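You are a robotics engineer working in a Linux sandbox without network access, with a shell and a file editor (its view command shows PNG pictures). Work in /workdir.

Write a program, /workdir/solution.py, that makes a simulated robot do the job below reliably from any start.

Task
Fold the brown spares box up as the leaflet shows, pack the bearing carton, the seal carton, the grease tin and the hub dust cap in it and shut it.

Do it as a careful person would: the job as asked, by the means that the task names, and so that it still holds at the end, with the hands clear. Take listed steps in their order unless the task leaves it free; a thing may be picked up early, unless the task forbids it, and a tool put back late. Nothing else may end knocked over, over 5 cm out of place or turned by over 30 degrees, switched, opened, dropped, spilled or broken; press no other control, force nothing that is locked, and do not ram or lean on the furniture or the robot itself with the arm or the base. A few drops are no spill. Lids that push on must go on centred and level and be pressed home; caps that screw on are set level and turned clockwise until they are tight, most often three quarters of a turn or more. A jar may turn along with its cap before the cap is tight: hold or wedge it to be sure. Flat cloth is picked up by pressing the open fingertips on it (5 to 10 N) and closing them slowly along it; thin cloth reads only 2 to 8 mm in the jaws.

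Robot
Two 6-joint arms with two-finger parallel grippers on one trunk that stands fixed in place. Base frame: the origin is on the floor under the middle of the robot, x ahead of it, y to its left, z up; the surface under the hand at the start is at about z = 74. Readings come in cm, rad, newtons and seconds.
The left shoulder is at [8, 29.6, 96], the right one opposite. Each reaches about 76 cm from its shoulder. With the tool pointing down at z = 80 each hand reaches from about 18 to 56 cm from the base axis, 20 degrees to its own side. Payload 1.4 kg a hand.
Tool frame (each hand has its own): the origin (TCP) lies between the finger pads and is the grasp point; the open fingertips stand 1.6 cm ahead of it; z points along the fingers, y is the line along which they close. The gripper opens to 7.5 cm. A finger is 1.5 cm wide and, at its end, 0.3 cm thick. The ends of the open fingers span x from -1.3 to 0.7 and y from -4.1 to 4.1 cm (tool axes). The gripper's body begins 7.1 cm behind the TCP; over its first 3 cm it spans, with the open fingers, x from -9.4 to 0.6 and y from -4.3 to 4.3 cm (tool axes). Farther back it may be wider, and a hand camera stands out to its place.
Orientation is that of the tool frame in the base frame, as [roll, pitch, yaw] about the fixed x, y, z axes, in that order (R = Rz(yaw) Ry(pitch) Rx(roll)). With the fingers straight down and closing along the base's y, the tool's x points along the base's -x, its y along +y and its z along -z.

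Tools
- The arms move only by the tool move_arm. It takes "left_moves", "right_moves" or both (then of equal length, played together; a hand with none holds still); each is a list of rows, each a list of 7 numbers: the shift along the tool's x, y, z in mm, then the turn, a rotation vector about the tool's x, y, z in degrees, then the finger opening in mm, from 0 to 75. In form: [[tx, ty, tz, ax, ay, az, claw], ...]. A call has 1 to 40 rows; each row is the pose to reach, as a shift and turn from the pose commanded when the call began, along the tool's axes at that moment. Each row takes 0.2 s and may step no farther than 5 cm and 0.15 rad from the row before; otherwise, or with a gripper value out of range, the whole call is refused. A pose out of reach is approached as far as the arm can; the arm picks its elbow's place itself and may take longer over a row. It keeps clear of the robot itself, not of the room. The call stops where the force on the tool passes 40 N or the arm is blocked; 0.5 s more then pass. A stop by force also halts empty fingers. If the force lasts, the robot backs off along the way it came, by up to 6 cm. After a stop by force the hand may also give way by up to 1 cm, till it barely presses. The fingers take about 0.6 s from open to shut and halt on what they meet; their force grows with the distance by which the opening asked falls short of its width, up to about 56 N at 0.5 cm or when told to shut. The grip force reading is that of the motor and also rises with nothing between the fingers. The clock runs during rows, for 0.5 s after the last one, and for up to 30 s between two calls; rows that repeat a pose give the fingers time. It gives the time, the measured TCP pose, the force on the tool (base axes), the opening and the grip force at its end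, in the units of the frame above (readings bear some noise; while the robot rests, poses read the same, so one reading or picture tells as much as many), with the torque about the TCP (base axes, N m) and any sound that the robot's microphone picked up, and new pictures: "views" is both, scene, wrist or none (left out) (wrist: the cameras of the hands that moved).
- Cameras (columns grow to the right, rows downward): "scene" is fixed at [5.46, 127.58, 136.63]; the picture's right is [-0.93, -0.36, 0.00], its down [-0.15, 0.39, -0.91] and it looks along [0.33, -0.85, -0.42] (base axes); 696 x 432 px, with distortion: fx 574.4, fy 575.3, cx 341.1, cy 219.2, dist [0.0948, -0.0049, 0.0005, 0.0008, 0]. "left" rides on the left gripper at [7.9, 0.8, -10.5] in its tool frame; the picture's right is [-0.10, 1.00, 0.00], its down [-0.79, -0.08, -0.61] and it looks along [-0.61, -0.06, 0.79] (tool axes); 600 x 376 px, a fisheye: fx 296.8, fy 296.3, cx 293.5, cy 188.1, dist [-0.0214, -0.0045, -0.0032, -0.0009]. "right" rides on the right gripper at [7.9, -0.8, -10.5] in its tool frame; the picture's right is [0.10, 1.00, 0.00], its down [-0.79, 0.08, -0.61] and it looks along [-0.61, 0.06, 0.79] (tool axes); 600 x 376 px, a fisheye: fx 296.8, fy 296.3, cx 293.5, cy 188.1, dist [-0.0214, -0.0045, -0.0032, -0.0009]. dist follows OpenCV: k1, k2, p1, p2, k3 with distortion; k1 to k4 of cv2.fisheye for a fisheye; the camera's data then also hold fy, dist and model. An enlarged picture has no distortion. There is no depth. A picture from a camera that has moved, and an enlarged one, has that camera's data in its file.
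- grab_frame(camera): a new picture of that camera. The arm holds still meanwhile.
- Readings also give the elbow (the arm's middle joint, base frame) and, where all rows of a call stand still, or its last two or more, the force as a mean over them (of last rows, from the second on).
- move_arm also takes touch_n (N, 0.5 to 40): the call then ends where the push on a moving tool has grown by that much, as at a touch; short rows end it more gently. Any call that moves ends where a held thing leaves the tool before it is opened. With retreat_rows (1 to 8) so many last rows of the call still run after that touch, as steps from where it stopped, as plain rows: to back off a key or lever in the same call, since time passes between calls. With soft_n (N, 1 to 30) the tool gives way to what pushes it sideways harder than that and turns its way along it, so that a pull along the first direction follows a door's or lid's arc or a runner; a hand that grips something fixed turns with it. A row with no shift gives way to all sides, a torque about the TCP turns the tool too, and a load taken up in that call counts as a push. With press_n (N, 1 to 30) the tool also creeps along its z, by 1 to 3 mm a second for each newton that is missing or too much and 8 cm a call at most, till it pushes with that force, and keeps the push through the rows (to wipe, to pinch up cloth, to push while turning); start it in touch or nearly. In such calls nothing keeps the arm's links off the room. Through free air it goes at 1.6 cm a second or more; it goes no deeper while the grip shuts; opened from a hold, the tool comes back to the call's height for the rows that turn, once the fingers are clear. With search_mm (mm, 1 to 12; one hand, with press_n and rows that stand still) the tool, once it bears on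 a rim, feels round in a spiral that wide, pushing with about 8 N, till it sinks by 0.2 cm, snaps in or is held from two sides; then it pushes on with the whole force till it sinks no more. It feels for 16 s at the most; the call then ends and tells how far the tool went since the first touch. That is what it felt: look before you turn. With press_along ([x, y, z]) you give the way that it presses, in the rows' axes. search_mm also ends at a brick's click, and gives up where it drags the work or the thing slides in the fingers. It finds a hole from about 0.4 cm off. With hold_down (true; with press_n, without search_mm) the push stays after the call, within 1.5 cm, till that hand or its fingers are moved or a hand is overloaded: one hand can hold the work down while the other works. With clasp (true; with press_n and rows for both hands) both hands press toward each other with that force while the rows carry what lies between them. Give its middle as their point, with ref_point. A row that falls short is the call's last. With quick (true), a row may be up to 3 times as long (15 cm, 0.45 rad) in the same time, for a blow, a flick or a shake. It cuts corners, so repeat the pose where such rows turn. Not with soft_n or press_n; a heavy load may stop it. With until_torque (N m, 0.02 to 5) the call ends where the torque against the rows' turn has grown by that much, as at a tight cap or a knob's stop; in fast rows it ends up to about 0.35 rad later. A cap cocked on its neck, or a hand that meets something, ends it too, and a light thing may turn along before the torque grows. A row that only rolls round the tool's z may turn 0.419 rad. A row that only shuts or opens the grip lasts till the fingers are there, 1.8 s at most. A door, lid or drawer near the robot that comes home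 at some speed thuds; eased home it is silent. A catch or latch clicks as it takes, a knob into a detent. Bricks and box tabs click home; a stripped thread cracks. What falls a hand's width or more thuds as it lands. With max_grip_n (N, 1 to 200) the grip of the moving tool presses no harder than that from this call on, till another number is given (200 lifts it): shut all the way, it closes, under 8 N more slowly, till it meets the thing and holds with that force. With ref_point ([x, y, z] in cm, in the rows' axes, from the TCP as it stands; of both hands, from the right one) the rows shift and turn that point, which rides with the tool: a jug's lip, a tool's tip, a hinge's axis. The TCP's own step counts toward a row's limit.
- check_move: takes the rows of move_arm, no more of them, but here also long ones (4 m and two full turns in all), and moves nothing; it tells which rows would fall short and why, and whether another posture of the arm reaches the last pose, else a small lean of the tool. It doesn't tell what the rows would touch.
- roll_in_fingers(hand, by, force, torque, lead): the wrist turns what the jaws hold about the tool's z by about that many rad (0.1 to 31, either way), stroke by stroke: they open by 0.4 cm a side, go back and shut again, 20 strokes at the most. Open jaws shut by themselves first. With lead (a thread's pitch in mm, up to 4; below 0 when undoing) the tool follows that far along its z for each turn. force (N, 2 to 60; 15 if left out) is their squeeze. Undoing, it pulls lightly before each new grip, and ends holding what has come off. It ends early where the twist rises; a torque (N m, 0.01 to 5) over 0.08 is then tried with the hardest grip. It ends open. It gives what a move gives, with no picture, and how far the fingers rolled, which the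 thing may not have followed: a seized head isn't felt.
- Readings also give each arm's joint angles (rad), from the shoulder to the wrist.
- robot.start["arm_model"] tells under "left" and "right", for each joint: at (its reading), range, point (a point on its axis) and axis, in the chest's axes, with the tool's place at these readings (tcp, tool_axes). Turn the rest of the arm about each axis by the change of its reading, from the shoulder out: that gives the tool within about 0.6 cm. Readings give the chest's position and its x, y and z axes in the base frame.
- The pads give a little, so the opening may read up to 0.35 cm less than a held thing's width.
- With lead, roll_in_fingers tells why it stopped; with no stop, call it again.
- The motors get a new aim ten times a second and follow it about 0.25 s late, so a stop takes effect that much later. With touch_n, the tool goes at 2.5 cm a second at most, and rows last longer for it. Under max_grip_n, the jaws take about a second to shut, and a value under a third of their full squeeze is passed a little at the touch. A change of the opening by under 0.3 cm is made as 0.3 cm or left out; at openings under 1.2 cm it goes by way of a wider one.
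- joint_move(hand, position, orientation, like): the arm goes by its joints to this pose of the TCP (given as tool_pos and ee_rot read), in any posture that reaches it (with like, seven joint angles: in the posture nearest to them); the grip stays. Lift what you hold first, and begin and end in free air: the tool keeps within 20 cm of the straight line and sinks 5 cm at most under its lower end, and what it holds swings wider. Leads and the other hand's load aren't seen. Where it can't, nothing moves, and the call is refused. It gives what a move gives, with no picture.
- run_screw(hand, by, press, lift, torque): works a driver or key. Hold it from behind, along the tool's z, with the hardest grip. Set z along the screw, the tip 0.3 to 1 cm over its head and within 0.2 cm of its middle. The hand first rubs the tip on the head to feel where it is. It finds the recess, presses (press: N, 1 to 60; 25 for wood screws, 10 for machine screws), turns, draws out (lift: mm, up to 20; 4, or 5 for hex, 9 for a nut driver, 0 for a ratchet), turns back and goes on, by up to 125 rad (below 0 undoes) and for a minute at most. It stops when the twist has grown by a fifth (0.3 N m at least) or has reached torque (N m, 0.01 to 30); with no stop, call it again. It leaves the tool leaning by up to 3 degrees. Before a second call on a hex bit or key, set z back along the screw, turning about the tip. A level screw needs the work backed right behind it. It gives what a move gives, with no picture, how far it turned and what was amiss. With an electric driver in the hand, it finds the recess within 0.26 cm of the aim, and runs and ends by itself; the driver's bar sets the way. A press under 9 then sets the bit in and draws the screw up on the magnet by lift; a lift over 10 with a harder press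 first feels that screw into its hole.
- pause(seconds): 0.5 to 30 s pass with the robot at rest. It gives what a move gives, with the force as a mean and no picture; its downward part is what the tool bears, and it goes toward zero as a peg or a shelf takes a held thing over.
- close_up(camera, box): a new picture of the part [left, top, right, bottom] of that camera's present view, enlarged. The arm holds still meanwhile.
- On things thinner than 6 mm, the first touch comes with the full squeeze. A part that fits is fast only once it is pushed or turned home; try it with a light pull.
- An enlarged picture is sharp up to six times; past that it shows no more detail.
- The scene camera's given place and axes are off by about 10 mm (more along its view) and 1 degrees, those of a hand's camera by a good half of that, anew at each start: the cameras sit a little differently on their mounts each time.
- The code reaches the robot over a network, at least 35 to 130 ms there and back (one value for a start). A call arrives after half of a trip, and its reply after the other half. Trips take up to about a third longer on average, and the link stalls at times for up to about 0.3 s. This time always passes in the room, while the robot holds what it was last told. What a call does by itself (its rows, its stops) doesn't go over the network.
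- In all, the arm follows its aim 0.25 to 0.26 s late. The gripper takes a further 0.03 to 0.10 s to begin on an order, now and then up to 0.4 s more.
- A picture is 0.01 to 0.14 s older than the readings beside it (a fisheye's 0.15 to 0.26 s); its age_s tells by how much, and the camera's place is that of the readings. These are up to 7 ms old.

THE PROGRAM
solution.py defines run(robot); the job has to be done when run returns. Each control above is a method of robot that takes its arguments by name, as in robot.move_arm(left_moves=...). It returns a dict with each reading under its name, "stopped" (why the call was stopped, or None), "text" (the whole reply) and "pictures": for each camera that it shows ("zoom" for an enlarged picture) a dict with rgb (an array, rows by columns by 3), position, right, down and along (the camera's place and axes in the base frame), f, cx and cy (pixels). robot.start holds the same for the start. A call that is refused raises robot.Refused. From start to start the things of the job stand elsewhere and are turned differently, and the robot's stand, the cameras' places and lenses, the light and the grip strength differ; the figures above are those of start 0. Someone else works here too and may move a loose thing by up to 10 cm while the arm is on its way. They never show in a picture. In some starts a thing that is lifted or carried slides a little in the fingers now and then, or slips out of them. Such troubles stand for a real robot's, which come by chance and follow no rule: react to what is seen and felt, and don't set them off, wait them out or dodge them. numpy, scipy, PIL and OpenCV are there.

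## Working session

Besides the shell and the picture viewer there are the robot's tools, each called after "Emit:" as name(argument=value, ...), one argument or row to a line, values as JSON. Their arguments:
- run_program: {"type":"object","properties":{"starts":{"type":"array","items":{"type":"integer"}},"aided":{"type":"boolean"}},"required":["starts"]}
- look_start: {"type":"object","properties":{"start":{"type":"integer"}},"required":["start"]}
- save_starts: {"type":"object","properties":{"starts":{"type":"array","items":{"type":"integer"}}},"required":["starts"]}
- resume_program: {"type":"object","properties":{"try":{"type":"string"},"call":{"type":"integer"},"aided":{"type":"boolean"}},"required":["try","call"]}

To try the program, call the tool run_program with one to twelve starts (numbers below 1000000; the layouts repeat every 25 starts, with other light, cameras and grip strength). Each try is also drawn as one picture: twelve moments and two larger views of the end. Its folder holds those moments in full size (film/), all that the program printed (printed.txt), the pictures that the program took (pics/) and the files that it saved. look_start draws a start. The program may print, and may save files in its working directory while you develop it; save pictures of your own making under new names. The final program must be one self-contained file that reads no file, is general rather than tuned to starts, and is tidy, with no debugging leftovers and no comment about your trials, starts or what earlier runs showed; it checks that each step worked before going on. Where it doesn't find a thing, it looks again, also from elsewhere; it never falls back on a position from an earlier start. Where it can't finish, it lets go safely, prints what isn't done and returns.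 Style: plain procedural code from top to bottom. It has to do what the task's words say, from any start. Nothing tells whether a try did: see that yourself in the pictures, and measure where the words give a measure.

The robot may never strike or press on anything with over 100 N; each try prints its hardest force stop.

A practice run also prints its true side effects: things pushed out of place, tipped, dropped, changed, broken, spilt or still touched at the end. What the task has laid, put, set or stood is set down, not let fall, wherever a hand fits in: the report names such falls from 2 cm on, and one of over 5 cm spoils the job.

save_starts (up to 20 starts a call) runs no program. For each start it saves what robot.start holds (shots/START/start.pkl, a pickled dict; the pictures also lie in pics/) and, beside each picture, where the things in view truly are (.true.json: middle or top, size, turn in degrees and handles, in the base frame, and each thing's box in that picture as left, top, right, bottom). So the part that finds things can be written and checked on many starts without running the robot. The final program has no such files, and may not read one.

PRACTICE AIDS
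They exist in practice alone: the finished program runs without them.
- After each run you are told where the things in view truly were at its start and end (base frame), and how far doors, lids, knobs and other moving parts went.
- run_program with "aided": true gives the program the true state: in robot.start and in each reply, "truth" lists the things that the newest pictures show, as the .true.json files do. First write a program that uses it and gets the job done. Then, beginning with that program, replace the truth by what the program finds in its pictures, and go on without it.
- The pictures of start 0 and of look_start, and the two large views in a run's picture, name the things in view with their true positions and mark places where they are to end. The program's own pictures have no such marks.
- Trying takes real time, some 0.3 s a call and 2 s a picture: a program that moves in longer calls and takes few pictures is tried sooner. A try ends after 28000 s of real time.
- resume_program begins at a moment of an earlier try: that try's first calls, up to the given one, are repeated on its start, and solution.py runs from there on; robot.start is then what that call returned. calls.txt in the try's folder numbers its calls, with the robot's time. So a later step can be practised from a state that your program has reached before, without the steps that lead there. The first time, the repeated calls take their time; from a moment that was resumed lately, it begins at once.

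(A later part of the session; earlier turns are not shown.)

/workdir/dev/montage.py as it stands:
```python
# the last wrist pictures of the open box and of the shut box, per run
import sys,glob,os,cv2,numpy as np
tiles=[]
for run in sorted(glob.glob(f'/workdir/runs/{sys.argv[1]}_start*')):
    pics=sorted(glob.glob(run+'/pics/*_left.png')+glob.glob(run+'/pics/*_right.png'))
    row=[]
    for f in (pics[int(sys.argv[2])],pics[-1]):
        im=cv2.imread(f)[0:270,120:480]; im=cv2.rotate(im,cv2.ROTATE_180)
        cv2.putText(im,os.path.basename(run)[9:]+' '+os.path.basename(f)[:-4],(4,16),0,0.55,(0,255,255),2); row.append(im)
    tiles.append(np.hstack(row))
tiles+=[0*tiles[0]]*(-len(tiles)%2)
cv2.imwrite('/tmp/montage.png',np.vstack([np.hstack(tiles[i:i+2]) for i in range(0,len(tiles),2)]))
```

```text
truly, at the end (base frame, cm): brown spares box middle [39.3, 1.5, 74.1], turned -156.0 degrees; brown spares box inside top [39.3, 1.3, 74.3], turned -156.0 degrees; brown spares box wall top middle [35.7, 9.6, 79.5], turned to 88.8 degrees (shut 90.0, open 0.0); brown spares box front wall middle [35.6, 9.9, 76.8], turned to 89.5 degrees (shut 90.0, open 0.0); brown spares box left front ear middle [41.0, 11.9, 76.8], turned to 89.6 degrees (shut 90.0, open 0.0); brown spares box inner wall middle [35.9, 9.3, 76.9], turned to 90.9 degrees (shut 90.0, open 0.0); brown spares box lid flap middle [36.1, 8.8, 77.3], turned to 86.9 degrees (shut 90.0, open 0.0); brown spares box right back ear middle [37.5, -8.9, 76.8], turned to 89.5 degrees (shut 90.0, open 0.0); brown spares box back wall middle [43.0, -7.0, 76.8], turned to 87.6 degrees (shut 90.0, open 0.0); brown spares box right lid wing middle [31.9, -2.1, 77.4], turned to 89.9 degrees (shut 90.0, open 0.0); brown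 spares box right side middle [31.3, -2.0, 76.8], turned to 89.3 degrees (shut 90.0, open 0.0); brown spares box lid middle [39.6, 0.8, 79.5], turned to 92.3 degrees (shut 90.0, open 0.0); brown spares box left lid wing middle [46.9, 4.4, 77.4], turned to 91.3 degrees (shut 90.0, open 0.0); brown spares box left side middle [47.2, 4.9, 76.8], turned to 89.6 degrees (shut 90.0, open 0.0)
truly, parts that move: brown spares box right back ear turns from 90 (shut) to 0 (open) degrees: 0 at the start, -35.6 to 161.6 on the way, 89.5 at the end; brown spares box right side turns from 90 (shut) to 0 (open) degrees: 0 at the start, 0 to 150 on the way, 89.3 at the end; brown spares box right lid wing turns from 90 (shut) to 0 (open) degrees: 0 at the start, 0 to 152.5 on the way, 89.9 at the end; brown spares box back wall turns from 90 (shut) to 0 (open) degrees: -0 at the start, -1.2 to 90.6 on the way, 87.6 at the end; brown spares box right front ear turns from 90 (shut) to 0 (open) degrees: -0 at the start, -35.1 to 151.9 on the way, 89.6 at the end; brown spares box lid turns from 90 (shut) to 0 (open) degrees: 0 at the start, -2.2 to 92.3 on the way, 92.3 at the end; brown spares box front wall turns from 90 (shut) to 0 (open) degrees: -0 at the start, -0.4 to 90.6 on the way, 89.5 at the end; brown spares box wall top turns from 90 (shut) to 0 (open) degrees: -0 at the start, -2.3 to 90.2 on the way, 88.8 at the end
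The box is folded, packed and shut.

start 8016: the program ran to its end; ended at 1317 s after 538 calls; force stops 0; side effects: none; picture: runs/082_start8016/film.png
truly, at the start (base frame, cm): brown spares box middle [45.1, 5.7, 74.1], turned 168.0 degrees; bearing carton middle [59.0, 42.8, 75.0], turned -142.0 degrees; brown spares box inside top [45.1, 5.5, 74.3], turned 168.0 degrees; seal carton middle [34.6, 37.8, 74.9], turned -157.0 degrees; grease tin middle [63.8, -28.0, 75.1], turned -157.0 degrees; hub dust cap middle [38.5, -38.4, 75.1], turned 161.0 degrees; brown spares box right front ear middle [36.6, 19.6, 74.1], turned to -0.0 degrees (shut 90.0, open 0.0); brown spares box inner wall middle [48.9, 23.1, 74.1], turned to -0.0 degrees (shut 90.0, open 0.0); brown spares box wall top middle [48.3, 20.2, 74.1], turned to -0.0 degrees (shut 90.0, open 0.0); brown spares box front wall middle [47.6, 17.3, 74.1], turned to -0.0 degrees (shut 90.0, open 0.0); brown spares box right side middle [34.0, 8.1, 74.1], turned to 0.0 degrees (shut 90.0, open 0.0); brown spares box lid flap middle [37.9, -27.5, 74.1], turned to 0.0 degrees (shut 90.0, open 0.0); brown spares box left front ear middle [58.6, 14.8, 74.1], turned to -0.0 degrees (shut 90.0, open 0.0); brown spares box right back ear middle [31.6, -3.4, 74.1], turned to 0.0 degrees (shut 90.0, open 0.0); brown spares box left side middle [56.2, 3.3, 74.1], turned to 0.0 degrees (shut 90.0, open 0.0); brown spares box back wall middle [42.6, -5.8, 74.1], turned to -0.0 degrees (shut 90.0, open 0.0)
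truly, at the end (base frame, cm): brown spares box middle [38.6, 2.0, 74.1], turned -157.0 degrees; bearing carton middle [39.8, 6.8, 75.3], turned 113.0 degrees; brown spares box inside top [38.7, 1.8, 74.3], turned -157.0 degrees; brown spares box wall top middle [35.2, 10.1, 79.5], turned to 88.3 degrees (shut 90.0, open 0.0); brown spares box front wall middle [35.1, 10.4, 76.8], turned to 89.5 degrees (shut 90.0, open 0.0); brown spares box left front ear middle [40.5, 12.3, 76.8], turned to 89.6 degrees (shut 90.0, open 0.0); brown spares box inner wall middle [35.3, 9.8, 76.9], turned to 91.2 degrees (shut 90.0, open 0.0); brown spares box lid flap middle [35.5, 9.4, 77.3], turned to 87.1 degrees (shut 90.0, open 0.0); brown spares box right back ear middle [36.8, -8.4, 76.8], turned to 89.7 degrees (shut 90.0, open 0.0); brown spares box back wall middle [42.2, -6.6, 76.8], turned to 87.6 degrees (shut 90.0, open 0.0); brown spares box right lid wing middle [31.2, -1.6, 77.4], turned to 90.0 degrees (shut 90.0, open 0.0); brown spares box lid middle [38.9, 1.3, 79.5], turned to 92.3 degrees (shut 90.0, open 0.0); brown spares box right side middle [30.6, -1.4, 76.8], turned to 89.3 degrees (shut 90.0, open 0.0); brown spares box left side middle [46.6, 5.3, 76.8], turned to 90.1 degrees (shut 90.0, open 0.0)
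truly, parts that move: brown spares box right front ear turns from 90 (shut) to 0 (open) degrees: -0 at the start, -27.8 to 152.2 on the way, 89.6 at the end; brown spares box inner wall turns from 90 (shut) to 0 (open) degrees: -0 at the start, -0 to 129.2 on the way, 91.2 at the end; brown spares box wall top turns from 90 (shut) to 0 (open) degrees: -0 at the start, -2.4 to 90.1 on the way, 88.3 at the end; brown spares box front wall turns from 90 (shut) to 0 (open) degrees: -0 at the start, -0.4 to 90.6 on the way, 89.5 at the end; brown spares box right side turns from 90 (shut) to 0 (open) degrees: 0 at the start, 0 to 147.8 on the way, 89.3 at the end; brown spares box lid flap turns from 90 (shut) to 0 (open) degrees: 0 at the start, -15.8 to 109.4 on the way, 87.1 at the end; brown spares box left front ear turns from 90 (shut) to 0 (open) degrees: -0 at the start, -42.6 to 151.8 on the way, 89.6 at the end; brown spares box right back ear turns from 90 (shut) to 0 (open) degrees: 0 at the start, -27.8 to 161.6 on the way, 89.7 at the end
The box is folded, packed and shut.

start 8018: the program ran to its end; ended at 1549 s after 636 calls; force stops 0; side effects: none; picture: runs/082_start8018/film.png
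truly, at the start (base frame, cm): brown spares box middle [43.2, 3.3, 74.1], turned -156.0 degrees; bearing carton middle [46.3, 28.2, 75.0], turned -147.0 degrees; brown spares box inside top [43.3, 3.1, 74.3], turned -156.0 degrees; seal carton middle [27.5, 27.8, 74.9], turned 154.0 degrees; grease tin middle [67.8, -38.0, 75.1], turned -42.0 degrees; hub dust cap middle [40.0, -37.7, 75.1], turned 105.0 degrees; brown spares box right front ear middle [28.1, 9.3, 74.1], turned to -0.0 degrees (shut 90.0, open 0.0); brown spares box right back ear middle [37.8, -12.1, 74.1], turned to 0.0 degrees (shut 90.0, open 0.0); brown spares box front wall middle [38.4, 14.0, 74.1], turned to -0.0 degrees (shut 90.0, open 0.0); brown spares box wall top middle [37.2, 16.8, 74.1], turned to -0.0 degrees (shut 90.0, open 0.0); brown spares box inner wall middle [35.9, 19.4, 74.1], turned to -0.0 degrees (shut 90.0, open 0.0); brown spares box right lid wing middle [43.5, -22.4, 74.1], turned to 0.0 degrees (shut 90.0, open 0.0); brown spares box right side middle [32.9, -1.4, 74.1], turned to 0.0 degrees (shut 90.0, open 0.0); brown spares box back wall middle [48.1, -7.5, 74.1], turned to -0.0 degrees (shut 90.0, open 0.0); brown spares box lid middle [52.8, -17.8, 74.1], turned to 0.0 degrees (shut 90.0, open 0.0); brown spares box left front ear middle [48.7, 18.6, 74.1], turned to -0.0 degrees (shut 90.0, open 0.0)
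truly, at the end (base frame, cm): brown spares box middle [39.1, 2.2, 74.1], turned -156.0 degrees; brown spares box inside top [39.2, 2.1, 74.3], turned -156.0 degrees; brown spares box wall top middle [35.4, 10.3, 79.5], turned to 88.8 degrees (shut 90.0, open 0.0); brown spares box left front ear middle [40.6, 12.6, 76.8], turned to 89.6 degrees (shut 90.0, open 0.0); brown spares box front wall middle [35.3, 10.6, 76.8], turned to 89.5 degrees (shut 90.0, open 0.0); brown spares box inner wall middle [35.6, 9.9, 76.9], turned to 90.6 degrees (shut 90.0, open 0.0); brown spares box lid flap middle [35.8, 9.5, 77.2], turned to 87.2 degrees (shut 90.0, open 0.0); brown spares box right back ear middle [37.5, -8.2, 76.8], turned to 89.5 degrees (shut 90.0, open 0.0); brown spares box back wall middle [42.9, -6.2, 76.8], turned to 87.6 degrees (shut 90.0, open 0.0); brown spares box lid middle [39.4, 1.6, 79.4], turned to 92.4 degrees (shut 90.0, open 0.0); brown spares box right lid wing middle [31.8, -1.5, 77.4], turned to 89.4 degrees (shut 90.0, open 0.0); brown spares box left lid wing middle [46.7, 5.3, 77.4], turned to 92.0 degrees (shut 90.0, open 0.0); brown spares box left side middle [47.0, 5.8, 76.8], turned to 90.1 degrees (shut 90.0, open 0.0); brown spares box right side middle [31.2, -1.4, 76.8], turned to 89.3 degrees (shut 90.0, open 0.0)
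truly, parts that move: brown spares box right front ear turns from 90 (shut) to 0 (open) degrees: -0 at the start, -37.3 to 152 on the way, 89.6 at the end; brown spares box right back ear turns from 90 (shut) to 0 (open) degrees: 0 at the start, -37.7 to 161.8 on the way, 89.5 at the end; brown spares box front wall turns from 90 (shut) to 0 (open) degrees: -0 at the start, -0.4 to 90.6 on the way, 89.5 at the end; brown spares box wall top turns from 90 (shut) to 0 (open) degrees: -0 at the start, -2.3 to 90.4 on the way, 88.8 at the end; brown spares box inner wall turns from 90 (shut) to 0 (open) degrees: -0 at the start, -0 to 127.6 on the way, 90.6 at the end; brown spares box right lid wing turns from 90 (shut) to 0 (open) degrees: 0 at the start, 0 to 151.9 on the way, 89.4 at the end; brown spares box right side turns from 90 (shut) to 0 (open) degrees: 0 at the start, 0 to 150.6 on the way, 89.3 at the end; brown spares box back wall turns from 90 (shut) to 0 (open) degrees: -0 at the start, -1.1 to 90.6 on the way, 87.6 at the end
Trying again: the hub dust cap slipped out of the fingers.
Trying again: the grease tin slipped out of the fingers.
The box is folded, packed and shut.

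start 8021: the program ran to its end; ended at 1315 s after 512 calls; force stops 0; side effects: none; picture: runs/082_start8021/film.png
truly, at the start (base frame, cm): brown spares box middle [46.0, 12.7, 74.1], turned 158.0 degrees; bearing carton middle [55.0, 39.4, 75.0], turned 68.0 degrees; brown spares box inside top [45.9, 12.6, 74.3], turned 158.0 degrees; seal carton middle [64.6, 49.1, 74.9], turned -56.0 degrees; grease tin middle [56.0, -25.3, 75.1], turned -9.0 degrees; hub dust cap middle [45.0, -25.6, 75.1], turned 14.0 degrees; brown spares box right side middle [35.5, 17.0, 74.1], turned to 0.0 degrees (shut 90.0, open 0.0); brown spares box right front ear middle [40.0, 27.9, 74.1], turned to -0.0 degrees (shut 90.0, open 0.0); brown spares box right back ear middle [31.0, 6.1, 74.1], turned to 0.0 degrees (shut 90.0, open 0.0); brown spares box front wall middle [50.5, 23.7, 74.1], turned to -0.0 degrees (shut 90.0, open 0.0); brown spares box wall top middle [51.6, 26.4, 74.1], turned to -0.0 degrees (shut 90.0, open 0.0); brown spares box inner wall middle [52.7, 29.1, 74.1], turned to -0.0 degrees (shut 90.0, open 0.0); brown spares box back wall middle [41.5, 1.8, 74.1], turned to -0.0 degrees (shut 90.0, open 0.0); brown spares box lid flap middle [33.1, -18.7, 74.1], turned to 0.0 degrees (shut 90.0, open 0.0); brown spares box left side middle [56.4, 8.4, 74.1], turned to 0.0 degrees (shut 90.0, open 0.0); brown spares box right lid wing middle [27.5, -5.1, 74.1], turned to 0.0 degrees (shut 90.0, open 0.0)
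truly, at the end (base frame, cm): brown spares box middle [39.7, 2.6, 74.1], turned -157.0 degrees; bearing carton middle [40.9, 7.3, 75.3], turned 25.0 degrees; brown spares box inside top [39.8, 2.4, 74.3], turned -157.0 degrees; seal carton middle [34.5, 4.7, 75.2], turned -156.0 degrees; brown spares box wall top middle [36.2, 10.7, 79.5], turned to 88.5 degrees (shut 90.0, open 0.0); brown spares box front wall middle [36.1, 11.0, 76.8], turned to 89.5 degrees (shut 90.0, open 0.0); brown spares box left front ear middle [41.5, 12.9, 76.8], turned to 89.6 degrees (shut 90.0, open 0.0); brown spares box inner wall middle [36.3, 10.3, 76.9], turned to 90.8 degrees (shut 90.0, open 0.0); brown spares box lid flap middle [36.5, 9.9, 77.3], turned to 87.4 degrees (shut 90.0, open 0.0); brown spares box right front ear middle [30.9, 8.4, 76.8], turned to 89.6 degrees (shut 90.0, open 0.0); brown spares box right back ear middle [37.9, -7.8, 76.8], turned to 89.5 degrees (shut 90.0, open 0.0); brown spares box back wall middle [43.4, -6.0, 76.8], turned to 87.7 degrees (shut 90.0, open 0.0); brown spares box lid middle [40.0, 1.9, 79.4], turned to 92.3 degrees (shut 90.0, open 0.0); brown spares box right lid wing middle [32.4, -1.0, 77.4], turned to 91.5 degrees (shut 90.0, open 0.0); brown spares box right side middle [31.7, -0.9, 76.8], turned to 89.3 degrees (shut 90.0, open 0.0); brown spares box left lid wing middle [47.3, 5.4, 77.4], turned to 92.7 degrees (shut 90.0, open 0.0)
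truly, parts that move: brown spares box right side turns from 90 (shut) to 0 (open) degrees: 0 at the start, 0 to 146.9 on the way, 89.3 at the end; brown spares box right front ear turns from 90 (shut) to 0 (open) degrees: -0 at the start, -25.2 to 152 on the way, 89.6 at the end; brown spares box right back ear turns from 90 (shut) to 0 (open) degrees: 0 at the start, -25.6 to 161.3 on the way, 89.5 at the end; brown spares box front wall turns from 90 (shut) to 0 (open) degrees: -0 at the start, -0.4 to 90.6 on the way, 89.5 at the end; brown spares box wall top turns from 90 (shut) to 0 (open) degrees: -0 at the start, -2.1 to 90.3 on the way, 88.5 at the end; brown spares box inner wall turns from 90 (shut) to 0 (open) degrees: -0 at the start, -0 to 130.7 on the way, 90.8 at the end; brown spares box back wall turns from 90 (shut) to 0 (open) degrees: -0 at the start, -1.3 to 90.5 on the way, 87.7 at the end; brown spares box lid flap turns from 90 (shut) to 0 (open) degrees: 0 at the start, -15.8 to 105.5 on the way, 87.4 at the end
The box is folded, packed and shut.
```

```bash
cd /workdir && python3 dev/montage.py 082 -4; cmp solution.py dev/good_final_081.py && echo same; grep -n -i "thud\|fell\|fall\|drop" runs/082_start*/printed.txt runs/082_start*/calls.txt | head -20
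```

```text
same
```

View /tmp/montage.png

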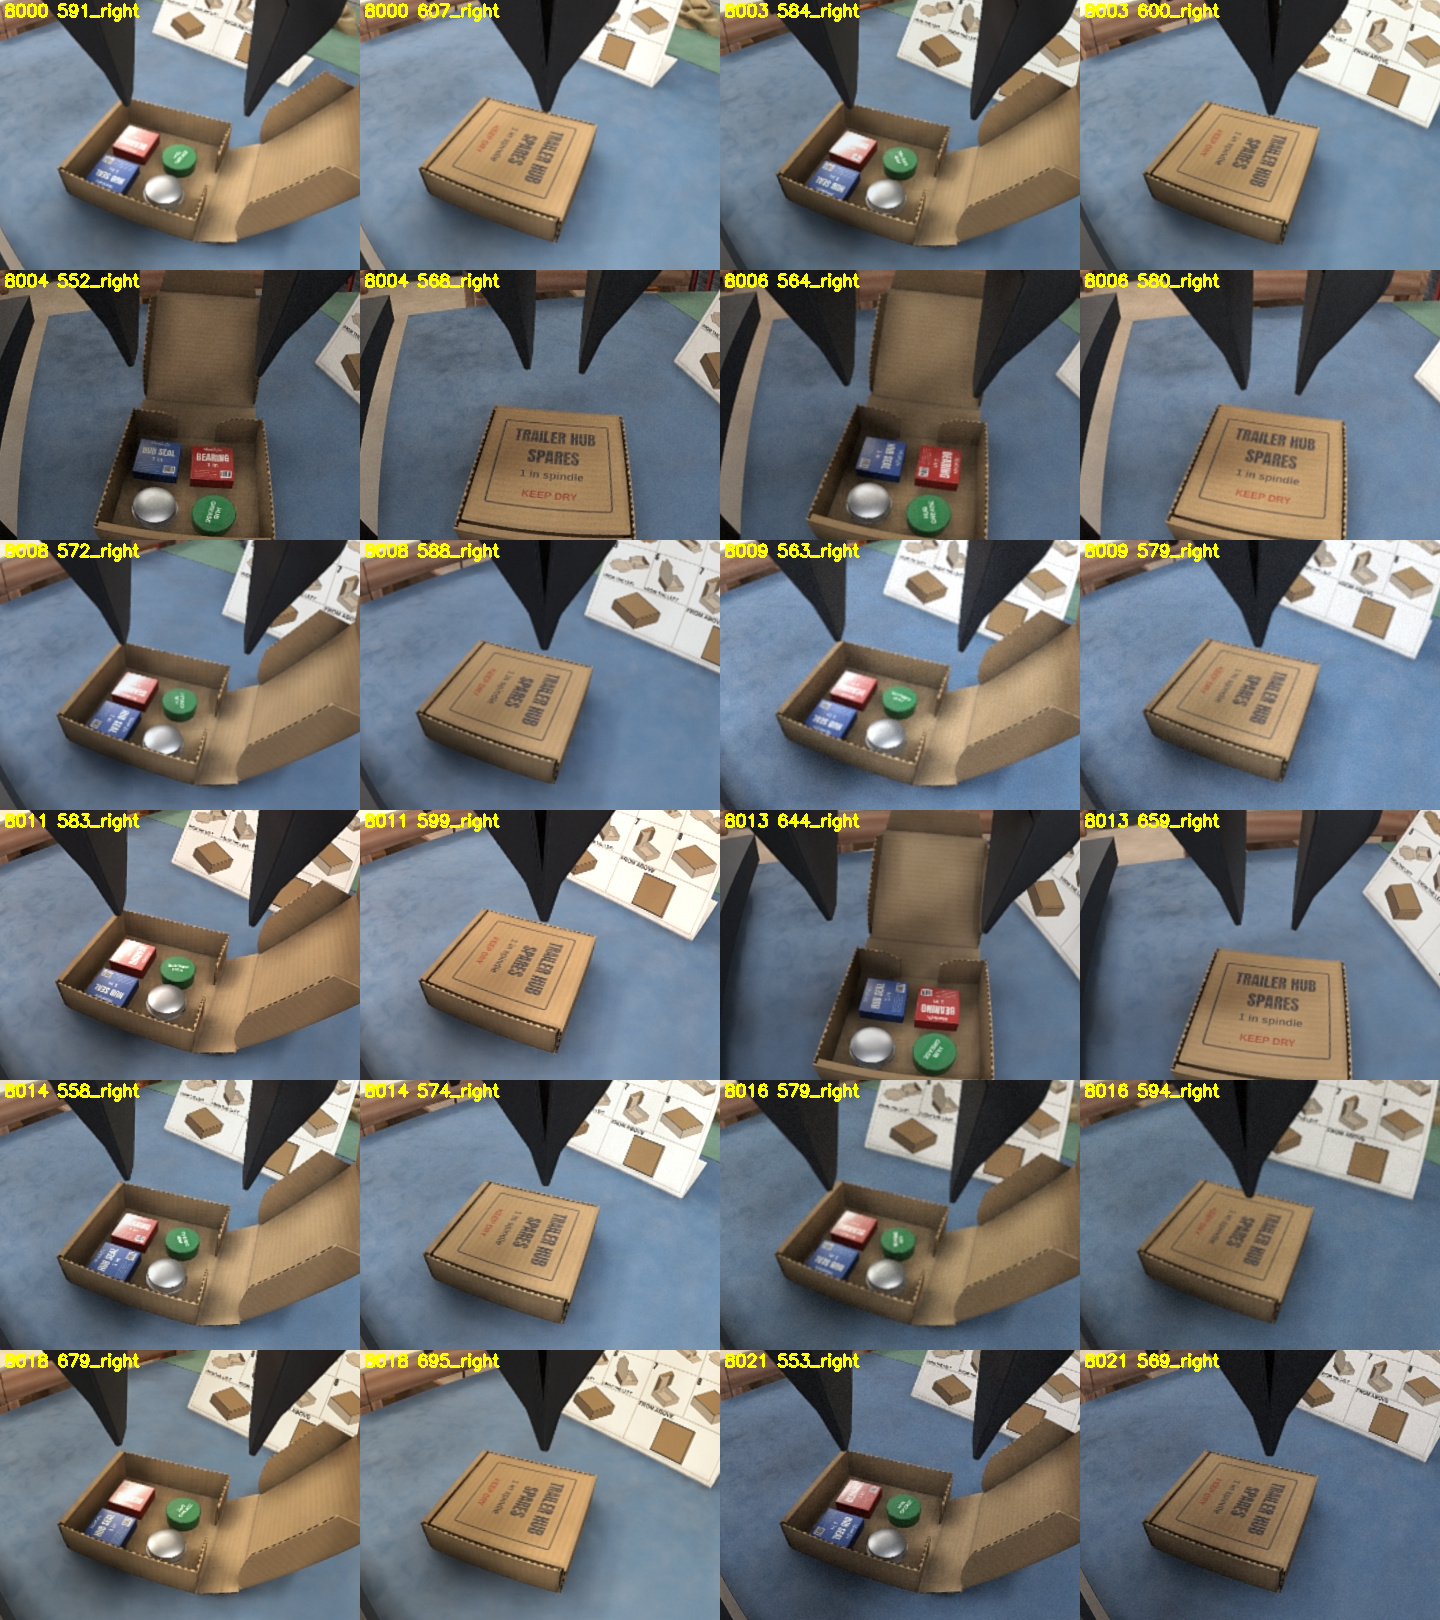

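```bash
cd /workdir && ls runs/082_start8013 runs/082_start8018; grep -n -i "stopped\|left the\|slip" runs/082_start8013/calls.txt runs/082_start8018/calls.txt runs/081_start8001/calls.txt runs/081_start8020/calls.txt | cut -c1-260 | head -40; head -5 runs/082_start8013/calls.txt | cut -c1-200
```

```text
runs/082_start8013:
calls.txt
film
film.png
pics
printed.txt
solution.py

runs/082_start8018:
calls.txt
film
film.png
pics
printed.txt
solution.py
1 3.6 s move_arm
2 6.9 s move_arm
3 10.7 s move_arm
4 10.8 s grab_frame
5 14.0 s move_arm
```

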